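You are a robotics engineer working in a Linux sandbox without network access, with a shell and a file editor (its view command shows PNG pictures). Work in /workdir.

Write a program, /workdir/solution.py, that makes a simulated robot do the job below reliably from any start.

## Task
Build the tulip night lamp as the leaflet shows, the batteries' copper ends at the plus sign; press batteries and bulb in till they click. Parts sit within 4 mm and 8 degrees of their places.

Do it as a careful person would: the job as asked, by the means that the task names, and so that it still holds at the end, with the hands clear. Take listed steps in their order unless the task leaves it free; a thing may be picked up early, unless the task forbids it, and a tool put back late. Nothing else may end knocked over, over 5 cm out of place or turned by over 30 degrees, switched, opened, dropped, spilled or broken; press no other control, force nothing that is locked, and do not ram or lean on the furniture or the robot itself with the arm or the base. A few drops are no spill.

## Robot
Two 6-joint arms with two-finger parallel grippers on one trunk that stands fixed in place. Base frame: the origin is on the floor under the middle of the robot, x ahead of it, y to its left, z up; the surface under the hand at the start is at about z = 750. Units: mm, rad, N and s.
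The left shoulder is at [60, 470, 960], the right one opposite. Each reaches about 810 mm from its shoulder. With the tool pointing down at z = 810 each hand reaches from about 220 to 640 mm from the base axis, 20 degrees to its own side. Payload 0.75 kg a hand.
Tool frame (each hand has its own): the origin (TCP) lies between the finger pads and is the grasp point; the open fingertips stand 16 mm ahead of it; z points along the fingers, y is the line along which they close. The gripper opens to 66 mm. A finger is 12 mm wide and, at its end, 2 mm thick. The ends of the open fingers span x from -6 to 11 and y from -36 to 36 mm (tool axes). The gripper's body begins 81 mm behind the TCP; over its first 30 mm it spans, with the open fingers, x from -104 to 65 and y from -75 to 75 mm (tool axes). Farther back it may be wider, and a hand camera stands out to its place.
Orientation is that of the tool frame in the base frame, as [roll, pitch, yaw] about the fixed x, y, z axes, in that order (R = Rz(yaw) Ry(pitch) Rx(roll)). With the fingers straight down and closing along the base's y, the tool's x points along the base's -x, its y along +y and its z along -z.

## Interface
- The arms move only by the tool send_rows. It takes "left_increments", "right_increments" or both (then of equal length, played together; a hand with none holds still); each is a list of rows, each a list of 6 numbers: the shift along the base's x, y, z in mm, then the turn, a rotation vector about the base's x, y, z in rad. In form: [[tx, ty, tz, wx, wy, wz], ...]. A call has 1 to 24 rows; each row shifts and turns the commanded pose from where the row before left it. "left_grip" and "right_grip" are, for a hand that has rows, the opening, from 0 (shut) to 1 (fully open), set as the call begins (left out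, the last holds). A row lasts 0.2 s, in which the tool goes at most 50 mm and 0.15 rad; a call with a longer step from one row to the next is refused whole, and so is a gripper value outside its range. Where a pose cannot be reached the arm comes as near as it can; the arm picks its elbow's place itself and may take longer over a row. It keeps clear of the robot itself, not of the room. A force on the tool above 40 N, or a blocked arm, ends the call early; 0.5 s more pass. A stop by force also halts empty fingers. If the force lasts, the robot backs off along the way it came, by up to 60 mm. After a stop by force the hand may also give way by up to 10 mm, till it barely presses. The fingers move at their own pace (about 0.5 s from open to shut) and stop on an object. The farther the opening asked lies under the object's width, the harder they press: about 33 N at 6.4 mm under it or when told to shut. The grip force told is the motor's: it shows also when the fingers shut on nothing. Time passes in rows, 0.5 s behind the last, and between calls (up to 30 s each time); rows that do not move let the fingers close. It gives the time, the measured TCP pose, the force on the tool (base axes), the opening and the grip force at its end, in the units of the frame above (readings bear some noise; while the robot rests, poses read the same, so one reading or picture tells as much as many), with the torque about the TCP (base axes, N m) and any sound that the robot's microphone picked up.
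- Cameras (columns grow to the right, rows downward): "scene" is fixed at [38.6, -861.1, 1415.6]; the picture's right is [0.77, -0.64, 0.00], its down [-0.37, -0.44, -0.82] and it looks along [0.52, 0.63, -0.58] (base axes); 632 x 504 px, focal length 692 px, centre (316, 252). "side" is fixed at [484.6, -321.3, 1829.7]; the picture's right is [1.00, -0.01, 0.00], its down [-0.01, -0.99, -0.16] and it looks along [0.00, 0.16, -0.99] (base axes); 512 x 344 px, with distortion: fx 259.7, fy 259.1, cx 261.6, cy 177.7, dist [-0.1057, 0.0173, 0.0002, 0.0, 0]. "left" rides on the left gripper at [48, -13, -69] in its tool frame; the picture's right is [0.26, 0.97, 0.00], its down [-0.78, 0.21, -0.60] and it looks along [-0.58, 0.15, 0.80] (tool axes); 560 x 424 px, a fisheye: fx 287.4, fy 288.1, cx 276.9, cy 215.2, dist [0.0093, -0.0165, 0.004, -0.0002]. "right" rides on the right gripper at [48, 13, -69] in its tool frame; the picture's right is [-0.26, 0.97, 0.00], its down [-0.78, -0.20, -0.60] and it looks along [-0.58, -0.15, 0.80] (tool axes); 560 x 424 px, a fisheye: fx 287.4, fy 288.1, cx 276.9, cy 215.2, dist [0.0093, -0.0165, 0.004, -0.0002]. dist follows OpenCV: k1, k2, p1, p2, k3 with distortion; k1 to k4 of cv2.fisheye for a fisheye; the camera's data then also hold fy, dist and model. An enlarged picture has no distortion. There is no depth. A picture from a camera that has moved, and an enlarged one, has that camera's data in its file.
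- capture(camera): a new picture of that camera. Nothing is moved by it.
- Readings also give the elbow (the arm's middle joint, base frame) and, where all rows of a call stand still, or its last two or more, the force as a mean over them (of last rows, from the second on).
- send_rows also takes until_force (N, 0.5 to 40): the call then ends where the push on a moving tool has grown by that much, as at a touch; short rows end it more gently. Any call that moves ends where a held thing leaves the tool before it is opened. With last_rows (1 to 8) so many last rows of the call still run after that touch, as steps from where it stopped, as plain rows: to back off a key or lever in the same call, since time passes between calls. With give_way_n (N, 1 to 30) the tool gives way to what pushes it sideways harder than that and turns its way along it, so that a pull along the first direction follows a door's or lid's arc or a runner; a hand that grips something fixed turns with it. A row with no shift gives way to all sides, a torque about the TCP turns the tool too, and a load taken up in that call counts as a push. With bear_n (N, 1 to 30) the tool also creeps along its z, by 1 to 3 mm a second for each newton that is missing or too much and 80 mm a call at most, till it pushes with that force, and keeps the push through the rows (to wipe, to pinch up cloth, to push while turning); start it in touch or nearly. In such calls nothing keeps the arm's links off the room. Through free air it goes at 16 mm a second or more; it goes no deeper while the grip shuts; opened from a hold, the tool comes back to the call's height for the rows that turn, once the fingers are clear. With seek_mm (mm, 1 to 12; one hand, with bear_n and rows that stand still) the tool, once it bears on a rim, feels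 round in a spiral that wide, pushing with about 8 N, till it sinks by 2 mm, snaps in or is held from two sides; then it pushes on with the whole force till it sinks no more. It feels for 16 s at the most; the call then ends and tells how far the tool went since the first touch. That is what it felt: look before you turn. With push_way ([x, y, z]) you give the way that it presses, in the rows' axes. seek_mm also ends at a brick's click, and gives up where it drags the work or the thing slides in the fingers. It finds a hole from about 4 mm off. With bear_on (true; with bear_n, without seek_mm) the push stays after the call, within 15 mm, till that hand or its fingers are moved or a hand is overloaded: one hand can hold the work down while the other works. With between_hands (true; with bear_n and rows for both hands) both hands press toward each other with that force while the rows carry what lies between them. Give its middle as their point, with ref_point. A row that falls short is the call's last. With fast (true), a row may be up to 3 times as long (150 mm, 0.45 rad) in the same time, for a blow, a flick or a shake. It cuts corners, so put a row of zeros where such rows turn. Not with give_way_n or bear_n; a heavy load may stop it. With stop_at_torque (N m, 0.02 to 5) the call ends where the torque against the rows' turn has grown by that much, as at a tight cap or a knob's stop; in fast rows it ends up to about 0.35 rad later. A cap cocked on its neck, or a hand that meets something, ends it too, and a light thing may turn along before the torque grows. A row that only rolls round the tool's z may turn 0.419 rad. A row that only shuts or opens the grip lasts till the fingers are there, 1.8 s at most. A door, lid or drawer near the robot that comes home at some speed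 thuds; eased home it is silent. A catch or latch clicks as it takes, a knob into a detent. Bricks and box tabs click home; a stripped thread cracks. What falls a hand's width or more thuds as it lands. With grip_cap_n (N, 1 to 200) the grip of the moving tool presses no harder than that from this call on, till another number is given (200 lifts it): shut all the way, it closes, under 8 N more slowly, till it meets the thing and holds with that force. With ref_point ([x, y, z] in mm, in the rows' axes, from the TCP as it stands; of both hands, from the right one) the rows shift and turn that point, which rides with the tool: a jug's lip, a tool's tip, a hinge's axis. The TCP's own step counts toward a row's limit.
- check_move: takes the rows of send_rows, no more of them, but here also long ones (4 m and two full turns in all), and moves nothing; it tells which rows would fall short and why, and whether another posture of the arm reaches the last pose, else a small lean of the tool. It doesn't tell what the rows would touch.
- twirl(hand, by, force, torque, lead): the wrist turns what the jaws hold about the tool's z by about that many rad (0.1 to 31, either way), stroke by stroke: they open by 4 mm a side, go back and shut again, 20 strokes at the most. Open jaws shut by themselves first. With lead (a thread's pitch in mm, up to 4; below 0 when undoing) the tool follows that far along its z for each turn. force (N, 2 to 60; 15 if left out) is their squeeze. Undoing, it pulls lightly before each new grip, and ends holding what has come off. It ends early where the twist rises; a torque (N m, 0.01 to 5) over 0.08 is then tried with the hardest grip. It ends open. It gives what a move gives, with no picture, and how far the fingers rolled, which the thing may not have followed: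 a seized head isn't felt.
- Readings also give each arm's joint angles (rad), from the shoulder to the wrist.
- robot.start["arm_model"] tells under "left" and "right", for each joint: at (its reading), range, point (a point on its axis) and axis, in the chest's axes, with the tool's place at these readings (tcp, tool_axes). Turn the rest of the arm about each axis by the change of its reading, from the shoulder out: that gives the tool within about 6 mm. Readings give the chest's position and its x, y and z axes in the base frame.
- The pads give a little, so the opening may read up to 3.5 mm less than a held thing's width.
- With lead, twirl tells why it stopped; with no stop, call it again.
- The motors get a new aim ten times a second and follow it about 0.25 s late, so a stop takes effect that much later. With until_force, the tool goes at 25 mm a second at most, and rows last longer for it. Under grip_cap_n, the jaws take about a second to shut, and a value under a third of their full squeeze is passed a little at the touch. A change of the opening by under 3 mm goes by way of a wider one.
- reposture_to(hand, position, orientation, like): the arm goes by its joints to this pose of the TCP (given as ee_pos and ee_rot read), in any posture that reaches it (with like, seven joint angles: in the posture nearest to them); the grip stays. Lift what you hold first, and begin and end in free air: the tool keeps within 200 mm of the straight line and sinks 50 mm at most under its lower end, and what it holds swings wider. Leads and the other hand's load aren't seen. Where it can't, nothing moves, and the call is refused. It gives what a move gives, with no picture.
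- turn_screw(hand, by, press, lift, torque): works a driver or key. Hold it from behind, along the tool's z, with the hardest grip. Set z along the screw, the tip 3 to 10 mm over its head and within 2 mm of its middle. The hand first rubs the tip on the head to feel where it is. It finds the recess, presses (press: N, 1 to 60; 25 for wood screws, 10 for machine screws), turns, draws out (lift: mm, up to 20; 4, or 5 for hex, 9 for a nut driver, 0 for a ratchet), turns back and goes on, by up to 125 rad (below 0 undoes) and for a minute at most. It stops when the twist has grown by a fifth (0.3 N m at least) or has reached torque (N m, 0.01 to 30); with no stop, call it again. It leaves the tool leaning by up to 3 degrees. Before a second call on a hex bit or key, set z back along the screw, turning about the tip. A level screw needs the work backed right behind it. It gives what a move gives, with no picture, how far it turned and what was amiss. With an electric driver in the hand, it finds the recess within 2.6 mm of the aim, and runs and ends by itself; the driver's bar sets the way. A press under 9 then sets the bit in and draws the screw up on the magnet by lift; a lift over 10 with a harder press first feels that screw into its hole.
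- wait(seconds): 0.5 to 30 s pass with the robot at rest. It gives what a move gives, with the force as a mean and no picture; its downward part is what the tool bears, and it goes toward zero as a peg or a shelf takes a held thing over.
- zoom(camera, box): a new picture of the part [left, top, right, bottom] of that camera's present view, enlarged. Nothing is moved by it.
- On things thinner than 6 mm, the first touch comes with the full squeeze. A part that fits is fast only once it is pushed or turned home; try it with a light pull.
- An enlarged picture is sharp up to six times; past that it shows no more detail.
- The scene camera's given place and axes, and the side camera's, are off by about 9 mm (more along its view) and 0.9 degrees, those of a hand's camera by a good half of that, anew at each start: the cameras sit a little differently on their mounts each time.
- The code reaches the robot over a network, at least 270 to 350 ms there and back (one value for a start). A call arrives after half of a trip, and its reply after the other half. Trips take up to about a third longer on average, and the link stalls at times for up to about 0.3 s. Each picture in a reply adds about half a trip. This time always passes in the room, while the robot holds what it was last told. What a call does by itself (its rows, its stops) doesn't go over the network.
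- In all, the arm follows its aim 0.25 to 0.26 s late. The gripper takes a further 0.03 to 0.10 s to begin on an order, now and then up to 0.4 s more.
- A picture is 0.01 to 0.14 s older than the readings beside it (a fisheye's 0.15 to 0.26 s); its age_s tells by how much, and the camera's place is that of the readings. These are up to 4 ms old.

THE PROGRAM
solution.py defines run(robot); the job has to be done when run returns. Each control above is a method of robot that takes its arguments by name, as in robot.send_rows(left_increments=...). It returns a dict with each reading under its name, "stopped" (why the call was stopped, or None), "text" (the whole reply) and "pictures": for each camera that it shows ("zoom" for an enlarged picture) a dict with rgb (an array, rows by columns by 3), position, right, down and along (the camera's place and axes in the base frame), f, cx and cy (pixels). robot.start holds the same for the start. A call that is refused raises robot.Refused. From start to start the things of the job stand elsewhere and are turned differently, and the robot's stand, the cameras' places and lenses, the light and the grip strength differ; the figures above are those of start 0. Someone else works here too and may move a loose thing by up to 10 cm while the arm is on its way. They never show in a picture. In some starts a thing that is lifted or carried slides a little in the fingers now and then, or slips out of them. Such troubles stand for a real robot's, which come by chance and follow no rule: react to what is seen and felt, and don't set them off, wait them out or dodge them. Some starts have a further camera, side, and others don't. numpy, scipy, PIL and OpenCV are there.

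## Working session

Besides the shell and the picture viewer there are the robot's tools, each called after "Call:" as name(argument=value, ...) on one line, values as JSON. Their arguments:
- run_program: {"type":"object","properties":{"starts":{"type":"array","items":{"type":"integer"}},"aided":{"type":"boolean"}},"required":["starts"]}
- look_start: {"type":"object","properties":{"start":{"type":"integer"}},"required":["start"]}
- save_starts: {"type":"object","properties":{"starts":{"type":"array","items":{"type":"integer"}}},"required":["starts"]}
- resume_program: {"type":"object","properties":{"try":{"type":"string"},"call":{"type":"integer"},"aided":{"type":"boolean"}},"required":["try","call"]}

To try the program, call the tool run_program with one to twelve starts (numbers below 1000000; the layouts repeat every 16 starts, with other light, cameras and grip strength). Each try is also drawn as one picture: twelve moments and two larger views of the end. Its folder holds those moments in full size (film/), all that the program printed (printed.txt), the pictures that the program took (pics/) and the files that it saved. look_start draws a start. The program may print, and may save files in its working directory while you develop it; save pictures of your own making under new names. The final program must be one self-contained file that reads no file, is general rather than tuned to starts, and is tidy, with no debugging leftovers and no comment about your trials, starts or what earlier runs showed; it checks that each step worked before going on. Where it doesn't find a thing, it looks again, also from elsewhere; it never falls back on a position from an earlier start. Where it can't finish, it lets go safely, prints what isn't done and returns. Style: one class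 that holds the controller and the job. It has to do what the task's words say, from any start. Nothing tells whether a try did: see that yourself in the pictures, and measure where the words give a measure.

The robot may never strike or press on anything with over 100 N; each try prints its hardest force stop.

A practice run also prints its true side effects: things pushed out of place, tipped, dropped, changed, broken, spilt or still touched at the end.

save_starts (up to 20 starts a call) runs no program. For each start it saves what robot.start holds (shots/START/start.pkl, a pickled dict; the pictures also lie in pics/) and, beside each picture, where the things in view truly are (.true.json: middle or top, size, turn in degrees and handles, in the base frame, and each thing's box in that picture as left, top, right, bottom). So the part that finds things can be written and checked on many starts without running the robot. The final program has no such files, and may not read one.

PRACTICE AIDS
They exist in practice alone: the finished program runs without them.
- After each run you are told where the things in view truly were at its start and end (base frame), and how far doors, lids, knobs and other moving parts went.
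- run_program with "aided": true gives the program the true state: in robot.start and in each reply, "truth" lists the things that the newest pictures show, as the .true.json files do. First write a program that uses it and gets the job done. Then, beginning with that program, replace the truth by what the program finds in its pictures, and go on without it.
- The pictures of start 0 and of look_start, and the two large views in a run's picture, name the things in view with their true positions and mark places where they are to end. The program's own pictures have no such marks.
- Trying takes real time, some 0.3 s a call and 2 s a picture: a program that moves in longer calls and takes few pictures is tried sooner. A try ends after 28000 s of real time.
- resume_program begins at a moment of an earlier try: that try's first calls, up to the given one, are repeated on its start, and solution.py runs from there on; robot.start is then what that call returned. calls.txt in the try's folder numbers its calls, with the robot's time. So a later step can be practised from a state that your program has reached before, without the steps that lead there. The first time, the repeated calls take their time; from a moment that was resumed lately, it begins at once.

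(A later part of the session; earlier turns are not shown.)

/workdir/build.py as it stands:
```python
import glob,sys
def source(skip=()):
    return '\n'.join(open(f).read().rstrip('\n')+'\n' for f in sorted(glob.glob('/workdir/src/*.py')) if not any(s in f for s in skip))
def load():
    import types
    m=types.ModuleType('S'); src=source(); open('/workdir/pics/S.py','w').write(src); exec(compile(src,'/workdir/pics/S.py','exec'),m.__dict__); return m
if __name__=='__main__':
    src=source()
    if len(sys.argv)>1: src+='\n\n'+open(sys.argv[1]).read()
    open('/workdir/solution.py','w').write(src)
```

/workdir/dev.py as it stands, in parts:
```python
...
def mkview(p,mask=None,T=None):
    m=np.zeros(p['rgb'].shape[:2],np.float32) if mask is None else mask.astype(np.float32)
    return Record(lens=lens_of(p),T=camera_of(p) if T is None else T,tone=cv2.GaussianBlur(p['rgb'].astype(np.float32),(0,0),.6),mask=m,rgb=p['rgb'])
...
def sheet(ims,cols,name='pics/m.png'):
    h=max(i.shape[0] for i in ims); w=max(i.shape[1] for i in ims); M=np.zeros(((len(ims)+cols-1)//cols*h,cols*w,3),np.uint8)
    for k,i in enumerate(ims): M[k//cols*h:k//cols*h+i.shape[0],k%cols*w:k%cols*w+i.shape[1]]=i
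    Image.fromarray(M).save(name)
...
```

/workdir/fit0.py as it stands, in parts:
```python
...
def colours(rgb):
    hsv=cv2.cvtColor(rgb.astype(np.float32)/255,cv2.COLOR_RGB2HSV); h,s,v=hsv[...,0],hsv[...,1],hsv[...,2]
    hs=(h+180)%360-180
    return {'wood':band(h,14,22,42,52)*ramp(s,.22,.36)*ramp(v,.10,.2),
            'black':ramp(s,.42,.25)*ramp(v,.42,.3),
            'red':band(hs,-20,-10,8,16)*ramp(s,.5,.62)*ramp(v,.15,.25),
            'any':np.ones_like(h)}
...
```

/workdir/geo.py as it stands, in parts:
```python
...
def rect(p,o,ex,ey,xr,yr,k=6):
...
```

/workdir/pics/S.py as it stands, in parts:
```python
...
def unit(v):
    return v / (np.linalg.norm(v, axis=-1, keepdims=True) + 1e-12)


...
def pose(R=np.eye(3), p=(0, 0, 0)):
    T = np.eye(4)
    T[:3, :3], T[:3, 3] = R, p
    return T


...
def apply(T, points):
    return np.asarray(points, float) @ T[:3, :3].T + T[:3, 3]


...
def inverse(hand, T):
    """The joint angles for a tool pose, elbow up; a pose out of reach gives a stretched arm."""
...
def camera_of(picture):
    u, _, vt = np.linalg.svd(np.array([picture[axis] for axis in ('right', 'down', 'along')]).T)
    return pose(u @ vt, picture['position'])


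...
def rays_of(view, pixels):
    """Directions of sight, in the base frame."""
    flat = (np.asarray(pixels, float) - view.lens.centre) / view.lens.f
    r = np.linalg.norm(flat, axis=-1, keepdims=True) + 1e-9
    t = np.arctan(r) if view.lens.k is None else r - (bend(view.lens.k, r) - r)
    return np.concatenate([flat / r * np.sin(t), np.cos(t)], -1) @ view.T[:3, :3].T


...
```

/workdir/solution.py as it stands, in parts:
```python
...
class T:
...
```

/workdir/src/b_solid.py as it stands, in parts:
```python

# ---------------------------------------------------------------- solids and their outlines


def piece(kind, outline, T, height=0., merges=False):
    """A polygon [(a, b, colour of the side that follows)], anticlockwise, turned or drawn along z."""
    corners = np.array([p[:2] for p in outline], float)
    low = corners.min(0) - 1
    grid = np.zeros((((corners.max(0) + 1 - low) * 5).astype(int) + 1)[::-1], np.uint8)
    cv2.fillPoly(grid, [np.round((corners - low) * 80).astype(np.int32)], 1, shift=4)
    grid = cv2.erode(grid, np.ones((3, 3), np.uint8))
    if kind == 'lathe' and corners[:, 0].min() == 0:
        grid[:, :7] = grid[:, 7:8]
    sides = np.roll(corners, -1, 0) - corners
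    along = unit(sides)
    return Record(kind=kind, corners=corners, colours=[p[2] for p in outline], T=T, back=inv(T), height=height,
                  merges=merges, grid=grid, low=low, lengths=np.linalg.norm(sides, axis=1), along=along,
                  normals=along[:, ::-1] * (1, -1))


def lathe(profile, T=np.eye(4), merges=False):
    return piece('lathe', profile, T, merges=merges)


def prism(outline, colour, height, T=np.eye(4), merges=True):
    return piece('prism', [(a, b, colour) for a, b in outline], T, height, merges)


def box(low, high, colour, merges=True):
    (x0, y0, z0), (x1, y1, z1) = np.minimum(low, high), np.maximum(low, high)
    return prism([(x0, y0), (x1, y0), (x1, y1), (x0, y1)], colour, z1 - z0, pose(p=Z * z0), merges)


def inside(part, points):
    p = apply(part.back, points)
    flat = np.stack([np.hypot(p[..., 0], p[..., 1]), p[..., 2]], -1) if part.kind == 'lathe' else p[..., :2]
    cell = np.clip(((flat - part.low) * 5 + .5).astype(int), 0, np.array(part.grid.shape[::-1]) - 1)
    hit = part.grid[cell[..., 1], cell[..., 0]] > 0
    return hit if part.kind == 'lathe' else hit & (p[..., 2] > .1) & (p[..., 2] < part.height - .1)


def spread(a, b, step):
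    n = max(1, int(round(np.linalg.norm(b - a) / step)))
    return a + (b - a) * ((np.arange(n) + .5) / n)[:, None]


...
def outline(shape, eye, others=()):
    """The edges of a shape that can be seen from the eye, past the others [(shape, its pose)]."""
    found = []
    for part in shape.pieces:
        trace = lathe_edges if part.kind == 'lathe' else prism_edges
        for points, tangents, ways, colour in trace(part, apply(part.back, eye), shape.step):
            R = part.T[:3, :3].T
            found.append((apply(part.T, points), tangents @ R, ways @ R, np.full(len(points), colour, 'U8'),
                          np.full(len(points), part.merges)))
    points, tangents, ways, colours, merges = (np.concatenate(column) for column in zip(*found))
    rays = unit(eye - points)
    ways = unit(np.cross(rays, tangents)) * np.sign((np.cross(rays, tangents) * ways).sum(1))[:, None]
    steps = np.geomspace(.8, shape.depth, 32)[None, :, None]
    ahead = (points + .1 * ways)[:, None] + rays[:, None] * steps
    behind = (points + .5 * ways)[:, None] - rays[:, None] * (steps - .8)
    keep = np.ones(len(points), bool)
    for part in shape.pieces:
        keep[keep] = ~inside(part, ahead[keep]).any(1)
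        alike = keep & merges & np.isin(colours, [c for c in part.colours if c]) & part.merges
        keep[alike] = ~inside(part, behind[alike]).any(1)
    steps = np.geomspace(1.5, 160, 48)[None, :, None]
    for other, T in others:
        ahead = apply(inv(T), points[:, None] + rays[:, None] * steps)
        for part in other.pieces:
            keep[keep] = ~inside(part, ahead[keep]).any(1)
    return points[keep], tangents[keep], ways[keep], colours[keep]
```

```bash
cd /workdir && cat > a4.py <<'EOF'
from dev import *
np.set_printoptions(precision=1,suppress=True,linewidth=220)
def rd(r,h): return pose(Rotation.from_euler('xyz',r[h+'_ee_rot']).as_matrix(),r[h+'_ee_pos'])
D=pickle.load(open(f'runs/005_start4/log.pkl','rb'))
L=D['log'][-25:]
q0=None
for e in L:
    r=e['read']; qa=inverse('right',rd(r,'right')); qb=np.delete(r['right_joint angles'],2); qc=inverse('right',e['cmd'])
    if q0 is None: q0=qb; X0=inv(rd(r,'right'))@camera_of(e['pic']); c0=qc
    qd=inverse('right',camera_of(e['pic'])@inv(X0))
    print((qc-c0)*1000,(qa-q0)*1000,(qb-q0)*1000,(qd-q0)*1000)
print(L[-1]['read']['text'])
print({k:v for k,v in L[-1]['pic'].items() if k!='rgb'})
EOF
python3 a4.py
```

```text
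[0. 0. 0. 0. 0. 0.] [-0.5  1.2  0.  -1.2 -1.5 -0.7] [0. 0. 0. 0. 0. 0.] [-0.5  1.2  0.  -1.2 -1.5 -0.7]
[30.  0.  0. -0.  0. -0.] [29.5  6.2  2.9 -6.3 -3.8  8.2] [29.  7.  1. -7. -2.  9.] [30.5  6.8  1.7 -7.4 -3.8  8.9]
[0. 0. 0. 0. 0. 0.] [ 3.5  8.1  0.8 -6.1 -2.5  8.2] [ 5.  7.  1. -7. -2.  9.] [ 4.8  8.5 -0.  -7.7 -2.9  9.6]
[-30.   0.   0.  -0.   0.  -0.] [-25.1   8.1   1.4  -8.8  -4.    9.1] [-25.   9.   1.  -7.  -2.   7.] [-25.    8.5   1.2  -8.   -4.    7. ]
[0. 0. 0. 0. 0. 0.] [-1.6  8.6  3.6 -7.1 -4.7  7.6] [-2.  9.  3. -7. -3.  5.] [-1.1  7.7  4.3 -7.8 -5.5  6.3]
[-0. 30.  0. -0. -0. -0.] [ 0.6 35.1  3.3 -9.4 -4.4 11.1] [ 0. 35.  3. -7. -3.  9.] [ 0.8 35.2  3.4 -8.9 -5.8  8.8]
[0. 0. 0. 0. 0. 0.] [ 0.1 35.6  3.3 -6.9 -5.2  9.2] [ 0. 37.  3. -7. -5.  9.] [ 1.  35.5  3.2 -8.  -6.3  9.1]
[ -0. -30.   0.  -0.  -0.  -0.] [ 1.1  9.   4.2 -5.1 -8.1  9.1] [ 0.  9.  3. -6. -5.  7.] [ 1.   9.9  2.3 -5.7 -6.7  8.2]
[0. 0. 0. 0. 0. 0.] [ 0.6  7.9  4.3 -5.1 -7.1  8.6] [ 0.  9.  3. -6. -5.  9.] [ 1.1  9.   2.4 -6.6 -6.1  8.8]
[-0.  0. 30. -0.  0. -0.] [ 0.7  8.  30.7 -7.5 -8.  10.1] [ 0.  9. 29. -7. -7.  9.] [ 0.5  8.3 30.3 -7.8 -7.7  8.9]
[0. 0. 0. 0. 0. 0.] [ 1.3  8.9 14.3 -6.6 -6.7 11.1] [ 0.  9. 14. -6. -7.  9.] [ 1.2  8.7 12.8 -6.7 -7.2 10.2]
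[ -0.  -0. -30.  -0.   0.  -0.] [  0.5  10.1 -18.1  -2.7  -6.4   7.1] [  1.  11. -18.  -4.  -5.   7.] [  1.8   9.7 -17.6  -4.1  -7.9   7.4]
[0. 0. 0. 0. 0. 0.] [ 0.6  9.9  0.3 -4.1 -6.2  8. ] [ 0. 11.  0. -4. -5.  7.] [ 0.8  9.9  0.3 -5.2 -6.9  7.6]
[ 0.  0.  0. 60.  0. -0.] [-0.1 10.5  0.8 48.8 -4.7  5.6] [ 0. 11.  1. 49. -3.  7.] [ 1.3 10.3  1.2 47.5 -5.7  7.4]
[0. 0. 0. 0. 0. 0.] [ 0.7 10.2  1.4  0.2 -5.1  3.7] [ 0. 11.  1.  1. -5.  3.] [ 1.  11.1  0.8  0.4 -6.1  3.5]
[  0.   0.   0. -60.   0.   0.] [ -0.4   9.8   3.1 -62.5  -8.2   4.5] [  0.  11.   1. -63.  -7.   5.] [  1.1  10.6   2.3 -64.   -8.1   5. ]
[0. 0. 0. 0. 0. 0.] [  1.1  10.4   2.7 -12.   -5.1   9.1] [  0.  11.   1. -11.  -5.   9.] [  0.9  11.5   1.2 -11.6  -5.6   8.3]
[ 0.  0.  0. -0. 60. -0.] [ 0.4 11.4  2.3 -4.1 50.   6.1] [ 1. 11.  1. -4. 51.  5.] [ 1.8 11.1  3.2 -5.6 48.8  6.5]
[0. 0. 0. 0. 0. 0.] [ 0.1 11.9  2.9 -0.1 -3.1  1.2] [ 1. 12.  3. -2. -2.  3.] [ 1.1 11.3  2.9 -1.6 -3.4  2.6]
[  0.   0.   0.  -0. -60.  -0.] [ -0.4  12.1   3.2  -1.6 -59.1   2.7] [  0.  12.   3.  -4. -59.   5.] [  0.9  12.    3.3  -3.5 -60.8   4.6]
[0. 0. 0. 0. 0. 0.] [  0.2  11.8   4.3  -4.  -12.    5.6] [  0.  12.   3.  -4. -12.   5.] [  0.9  11.7   4.2  -5.4 -13.5   5.8]
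[ 0.  0.  0.  0.  0. 60.] [  0.3  11.4   5.6  -4.2 -12.6  62.8] [  0.  12.   5.  -4. -12.  63.] [  1.1  11.9   5.   -5.3 -13.4  63.2]
[0. 0. 0. 0. 0. 0.] [  0.3  11.3   6.6  -3.8 -12.9   7.5] [  0.  12.   5.  -4. -12.   7.] [  1.3  12.    4.9  -5.3 -12.5   8.1]
[  0.   0.   0.   0.   0. -60.] [  0.9  12.8   5.   -5.8 -11.1 -48.8] [  1.  12.   5.  -4. -10. -49.] [  1.6  12.5   5.8  -5.3 -13.1 -49. ]
[0. 0. 0. 0. 0. 0.] [  1.   12.6   5.8  -5.9 -11.1   7.5] [  1.  12.   5.  -4. -10.   5.] [  1.6  12.6   5.8  -5.2 -12.5   5.8]
clock: 223.5
left_ee_pos: [299.9, 399.0, 1057.1]
left_ee_rot: [-3.126, 0.004, -3.138]
left_force: [0.3, -0.4, -0.4]
left_mean force: [0.16, 0.06, 0.15]
left_wrist_torque: [-0.01, 0.0, 0.0]
left_finger_gap: 66.0
left_grip_force: 0.0
left_joint angles: [0.276, -0.365, 0.0, 1.951, 0.014, 1.548, 0.278]
left_elbow: [10.6, 483.2, 1261.2]
right_ee_pos: [285.0, -148.5, 851.3]
right_ee_rot: [3.133, 0.002, -2.344]
right_force: [0.0, -0.7, -0.1]
right_mean force: [0.18, -0.1, 0.09]
right_wrist_torque: [0.1, -0.04, -0.01]
right_finger_gap: 65.8
right_grip_force: 0.1
right_joint angles: [0.956, 0.312, 0.0, 1.885, 0.012, 0.941, 0.15]
right_elbow: [145.6, -344.7, 1226.0]
right joints allow a turn about the tool's z of: [2.793, -3.142]
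chest position: [-0.0, -0.0, 960.0]
chest axes: [[1.0, 0.0, 0.0], [0.0, 1.0, 0.0], [0.0, 0.0, 1.0]]
{'position': array([ 243.1, -173.9,  921. ]), 'right': array([-0.5,  0.9,  0. ]), 'down': array([0.7, 0.4, 0.6]), 'along': array([ 0.5,  0.3, -0.8]), 'f': 287.4, 'cx': 276.9, 'cy': 215.2, 'fy': 288.1, 'dist': array([ 0., -0.,  0., -0.]), 'model': 'fisheye', 'age_s': 0.201}
```

```bash
cd /workdir && python3 - <<'EOF'
from PIL import Image, ImageDraw
import numpy as np
ims=[]
for n in ('009','060','064','067'):
    a=np.array(Image.open(f'runs/003_start0/pics/{n}_right.png').convert('RGB'))/255.
    im=Image.fromarray((255*a**.55).astype(np.uint8)).resize((840,636),Image.BICUBIC); d=ImageDraw.Draw(im)
    for x in range(0,560,50):
        for y in range(0,424,50):
            d.ellipse([x*1.5-1,y*1.5-1,x*1.5+2,y*1.5+2],fill=(255,0,0))
        d.text((x*1.5,0),str(x),fill=(255,255,0))
    for y in range(50,424,50): d.text((0,y*1.5),str(y),fill=(255,255,0))
    ims.append(np.array(im))
Image.fromarray(np.vstack([np.hstack(ims[:2]),np.hstack(ims[2:])])).save('pics/m.png')
EOF
```

```text
(no output)
```

View /workdir/pics/m.png

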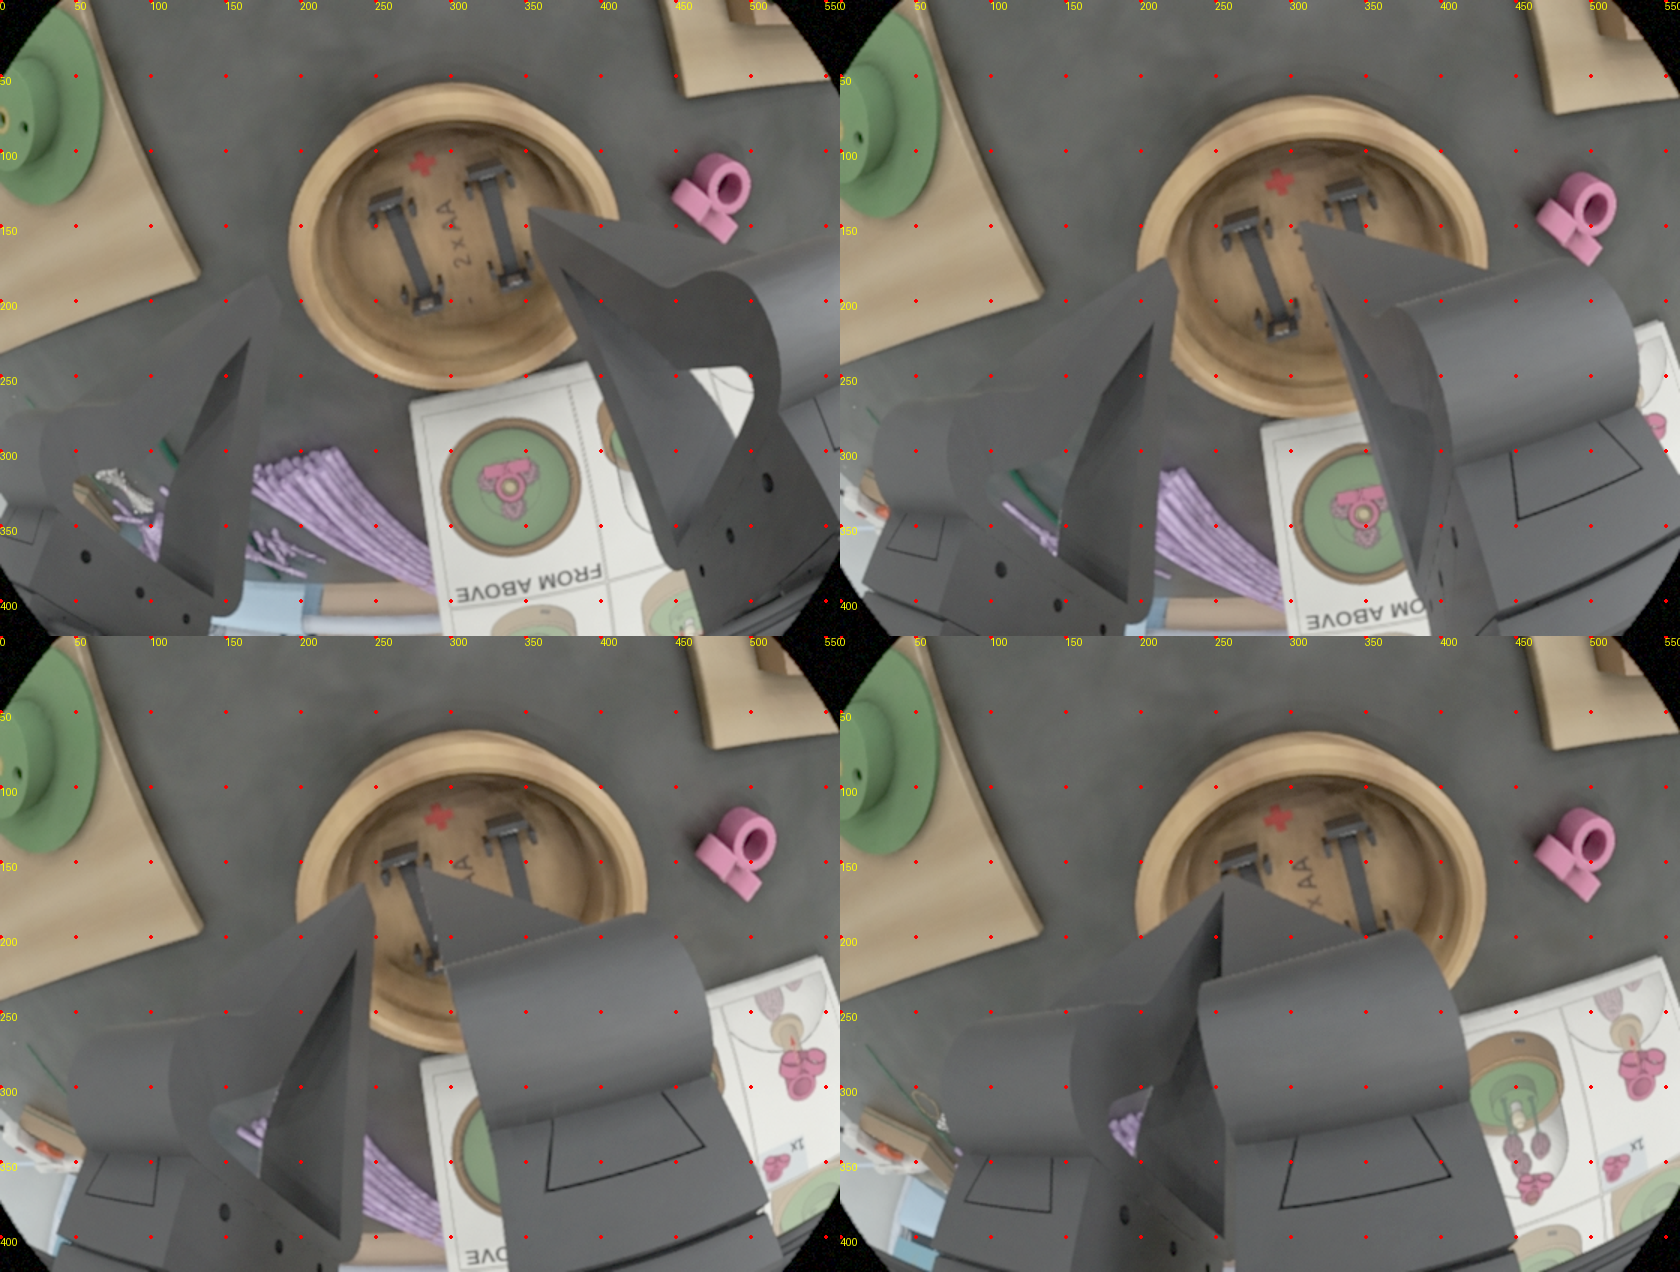

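```bash
cd /workdir && cat > a5.py <<'EOF'
from dev import *
import json
J=json.load(open('runs/003_start0/pics/009_right.json')); print(J.keys())
lens=Record(f=np.array([287.4,288.1]),centre=np.array([276.9,215.2]),k=np.array([0.0093,-0.0165,0.004,-0.0002]))
R=np.array([[-0.255,-0.7756,-0.5775],[0.967,-0.2047,-0.152],[0,-0.597,0.802]]); v=Record(lens=lens,T=pose(R,(47.6,12.9,-69.8)))
G=[66,33,12.7,0]
P={'tipR':(1,[(352,137),(306,147),(279,155),(258,160)]),'humpInTop':(1,[None,(368,205),(296,220),(240,232)]),'humpOutTop':(1,[None,(485,171),(428,185),(372,196)]),
'mark':(1,[None,(452,346),(364,369),(294,381)]),'humpInBase':(1,[None,(409,309),(320,329),(263,338)]),'humpOutBase':(1,[None,(531,271),(472,294),(420,311)]),
'tipL':(-1,[(177,182),(217,171),(243,164),(258,160)]),'tipL2':(-1,[(188,207),(226,197),(250,187),None]),'farbaseL':(-1,[(160,405),(207,408),(240,412),None]),
'holeTipL':(-1,[(166,225),(209,213),(237,209),(255,204)]),'holeBaseL':(-1,[(142,398),(192,400),(227,402),(256,400)]),'humpLout':(-1,[(5,276),(35,272),(62,265),(88,259)]),'humpLbase':(-1,[None,(82,340),(127,345),(170,345)]),
'outerRcross':(1,[(505,168),(432,179),(386,188),(345,196)])}
for k,(s,uv) in P.items():
    A=np.zeros((3,3)); b=np.zeros(3); L=[]
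    for g,p in zip(G,uv):
        if p is None: continue
        d=rays_of(v,np.array(p,float)); o=v.T[:3,3]-Y*s*g/2; M=np.eye(3)-np.outer(d,d); A+=M; b+=M@o; L.append((M,o))
    x=np.linalg.solve(A,b); print(k,x,'res',np.round([np.linalg.norm(M@(x-o)) for M,o in L],1))
EOF
python3 a5.py
```

```text
dict_keys(['position', 'right', 'down', 'along', 'f', 'cx', 'cy', 'fy', 'dist', 'model', 'age_s'])
tipR [ 8.16 -3.89 19.23] res [0.6 0.3 0.8 0.4]
humpInTop [ 25.93   2.64 -41.59] res [0.3 0.7 0.4]
humpOutTop [ 27.34  19.73 -41.85] res [0.3 0.7 0.4]
mark [ 19.31   7.53 -59.02] res [0.2 0.5 0.3]
humpInBase [ 19.8    4.   -53.55] res [0.1 0.1 0.1]
humpOutBase [ 19.19  22.04 -53.53] res [0.1 0.3 0.2]
tipL [ 7.43 -3.63 19.97] res [0.3 0.4 0.1 0.8]
tipL2 [-2.1  -3.   17.61] res [0.9 0.4 1.2]
farbaseL [-28.6  -11.2  -48.75] res [0.3 0.4 0.7]
holeTipL [ 0.75 -5.97  3.43] res [0.2 0.6 0.3 0.5]
holeBaseL [-17.11  -9.53 -49.79] res [0.4 0.2 0.5 0.5]
humpLout [ 28.23 -22.27 -44.15] res [0.4 0.3 0.4 0.3]
humpLbase [ 22.    -6.88 -54.91] res [0.3 0.3 0.2]
outerRcross [ 19.21  17.79 -29.59] res [0.7 0.5 0.7 0.4]
```

```bash
cd /workdir && cat > a6.py <<'EOF'
from dev import *
import geo
es=geo.load('tulip board',cam='scene')+geo.load('tulip board',cam='side')
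print([(e['cam'],e['thing']['centre'],e['thing']['yaw']) for e in es])
sh=Record(pieces=[box((-120,-85,0),(120,85,8),'wood')],step=3.,depth=300,doubt=1)
ims=[]
for e in es:
    v=mkview(e['pic']); T=pose(rot(Z*np.radians(e['thing']['yaw'])),[*e['thing']['centre'][:2],750])
    f=fit([v],sh,T,(40,40,25,12,6,3,2),[30,30,30,.02,.02,.05]); print(f.share); T=f.T
    ims.append(geo.rect(e['pic'],apply(T,[0,0,8]),T[:3,0],T[:3,1],(-125,125),(-90,90),k=3))
sheet(ims[:4],2)
EOF
python3 a6.py
```

```text
[('scene', [335.0, 140.0, 764.0], -90.0), ('scene', [297.0, 41.0, 764.0], -91.0), ('scene', [319.0, 1.0, 764.0], -80.0), ('side', [335.0, 140.0, 764.0], -90.0), ('side', [297.0, 41.0, 764.0], -91.0), ('side', [319.0, 1.0, 764.0], -80.0)]
0.8857142857142857
0.9642857142857143
0.9714285714285714
0.9142857142857143
1.0
0.8214285714285714
```

View /workdir/pics/m.png

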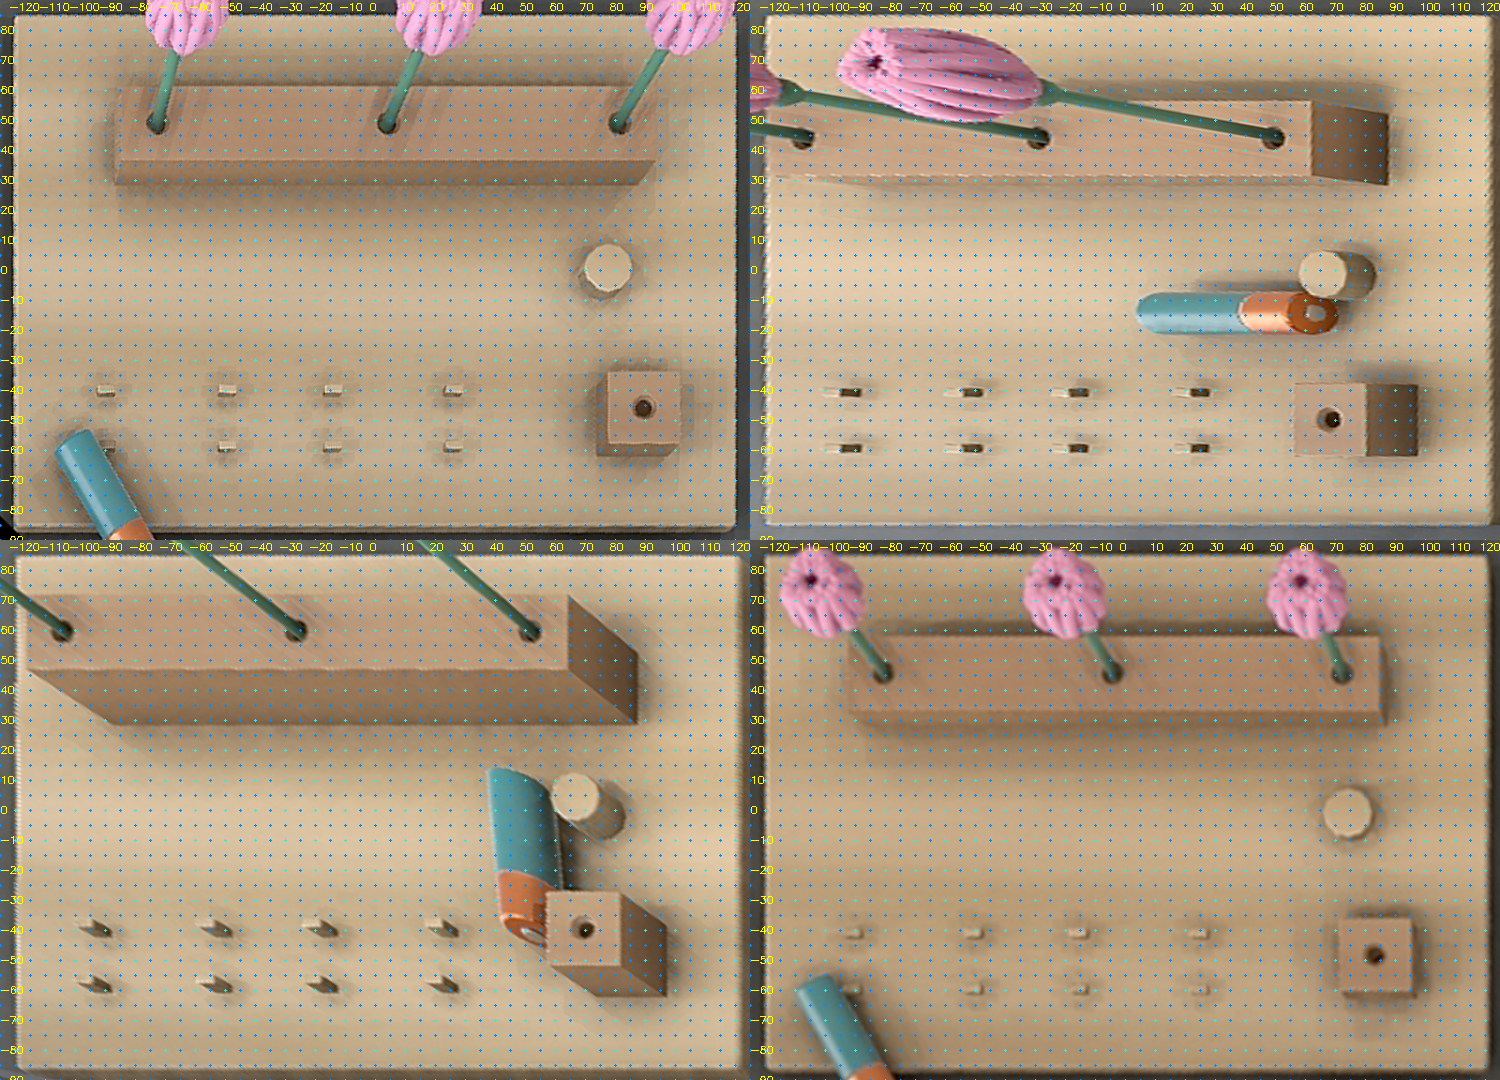

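```bash
cd /workdir && python3 - <<'EOF'
s=open('src/b_solid.py').read()
a=s.index('def piece('); b=s.index('def lathe(')
s=s[:a]+'''def piece(kind, outline, T, height=0., merges=False):
    """A polygon [(a, b, colour of the side that follows)], anticlockwise, turned or drawn along z."""
    corners = np.array([p[:2] for p in outline], float)
    low, high = corners.min(0) - 1, corners.max(0) + 1
    filled = np.zeros((((high - low) * CELLS).astype(int) + 1)[::-1], np.uint8)
    cv2.fillPoly(filled, [np.round((corners - low) * CELLS * 16).astype(np.int32)], 1, shift=4)
    if kind == 'lathe':
        centre, radius = Z * (low[1] + high[1]) / 2, np.hypot(high[0], (high[1] - low[1]) / 2)
        filled[:, :CELLS] = filled[:, CELLS:CELLS + 1] * (low[0] == -1)
    else:
        centre, radius = np.r_[low + high, height] / 2, np.linalg.norm(np.r_[high - low, height]) / 2
    outer, inner = (cv2.distanceTransform(image, cv2.DIST_L2, 5) for image in (1 - filled, filled))
    sides = np.roll(corners, -1, 0) - corners
    return Record(kind=kind, corners=corners, colours=[p[2] for p in outline], T=T, back=inv(T), height=height,
                  merges=merges, grid=(outer - inner + filled) / CELLS, low=low, centre=apply(T, centre),
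                  radius=radius, lengths=np.linalg.norm(sides, axis=1), along=unit(sides),
                  normals=unit(sides)[:, ::-1] * (1, -1))


'''+s[b:]
a=s.index('def inside('); b=s.index('def spread(')
s=s[:a]+'''def distance(part, points):
    """How far points lie outside a piece; inside it, the figure is negative."""
    x, y, z = np.moveaxis(apply(part.back, points), -1, 0)
    a, b = (np.hypot(x, y), z) if part.kind == 'lathe' else (x, y)
    a, b = (a - part.low[0]) * CELLS, (b - part.low[1]) * CELLS
    i, j = np.clip(a, 0, part.grid.shape[1] - 1), np.clip(b, 0, part.grid.shape[0] - 1)
    d = part.grid[(j + .5).astype(int), (i + .5).astype(int)]
    beyond = np.hypot(a - i, b - j) / CELLS
    d = np.where(beyond > 0, np.hypot(d, beyond), d)
    if part.kind == 'lathe':
        return d
    over = abs(z - part.height / 2) - part.height / 2
    return np.where((d > 0) & (over > 0), np.hypot(d, over), np.maximum(d, over))


def pierced(part, points, rays, steps, among):
    """Which of the rays from the points enter a piece."""
    hit = among & (np.linalg.norm(np.cross(part.centre - points, rays), axis=1) < part.radius)
    hit[hit] = (distance(part, points[hit, None] + rays[hit, None] * steps[:, None]) < -.09).any(1)
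    return hit


'''+s[b:]
a=s.index('    steps = np.geomspace(.8')
s=s[:a]+'''    steps = np.geomspace(.8, shape.depth, 32)
    keep = np.ones(len(points), bool)
    for part in shape.pieces:
        keep &= ~pierced(part, points + .1 * ways, rays, steps, keep)
        if part.merges:
            keep &= ~pierced(part, points + .5 * ways, -rays, steps - .8, merges & (colours == part.colours[1]))
    for other, T in others:
        for part in other.pieces:
            keep &= ~pierced(part, apply(inv(T), points), rays @ T[:3, :3], np.geomspace(1.5, 160, 64), keep)
    return points[keep], tangents[keep], ways[keep], colours[keep]
'''
s=s.replace("outlines\n\n\n","outlines\n\nCELLS = 5\n\n\n",1)
open('src/b_solid.py','w').write(s)
EOF
cat > src/c_parts.py <<'EOF'

# ---------------------------------------------------------------- the things on the table


def solid(pieces, step, depth, doubt=1.):
    """A shape; step spaces the points of its outline, and doubt lowers their weight in a fit."""
    return Record(pieces=pieces, step=step, depth=depth, doubt=doubt)


def foot_shape():
    pieces = [lathe([(0, 0, None), (63.5, 0, None), (66, 2.5, 'wood'), (66, 40.8, 'wood'), (64, 43, 'wood'),
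                     (58.9, 43, 'wood'), (56.9, 41.4, 'wood'), (56.9, 30, None), (52.5, 30, None),
                     (52.5, 10.7, None), (0, 10.7, None)])]
    for y in (-21, 21):
        pieces.append(box((-26.1, y - 3.9, 10.7), (26.1, y + 3.9, 12.2), 'black'))
        for end in (-1, 1):
            pieces.append(box((26.1 * end, y - 7.2, 10.7), (28.9 * end, y + 7.2, 23.4), 'black'))
            pieces += [box((17.3 * end, y + 7.8 * side, 10.7), (22.7 * end, y + 9.9 * side, 20.9), 'black')
                       for side in (-1, 1)]
    arm = np.array([(5.4, -2), (5.4, 2), (2, 2)])
    plus = np.vstack([arm @ rot(Z * k * np.pi / 2)[:2, :2].T for k in range(4)]) + (35.3, 2.6)
    return solid(pieces + [prism(plus, 'red', .2, pose(p=Z * 10.7))], 2., 130)


def board_shape():
    pegs = [box((x - 3, y - 1.5, 8), (x + 3, y + 1.5, 14), None) for x in (-90, -50, -15, 25) for y in (-41, -60)]
    return solid([box((-120, -85, 0), (120, 85, 8), 'wood', False), box((-87, 29, 8), (87, 53, 28), 'wood'),
                  box((73, -62, 8), (97, -38, 22), 'wood'), box((67, -10, 8), (83, 6, 16), None)] + pegs, 4., 200)
EOF
cat > a7.py <<'EOF'
from dev import *
import geo
ims=[]
for name in ('teal battery','plug-in bulb','pink bow ring','pink chenille tulip','clear dome'):
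    es=geo.load(name,cam='scene')
    ims+=[cv2.resize((255*(e['pic']['rgb']/255)**.75).astype(np.uint8),(330,330),interpolation=cv2.INTER_AREA) for e in es[::max(1,len(es)//3)][:3]]
sheet(ims,5)
f=foot_shape(); t=time.time()
for i in range(10): o=outline(f,np.array([100,50,200.]))
print(time.time()-t,len(o[0]))
EOF
python3 a7.py
```

```text
0.30202794075012207 652
```

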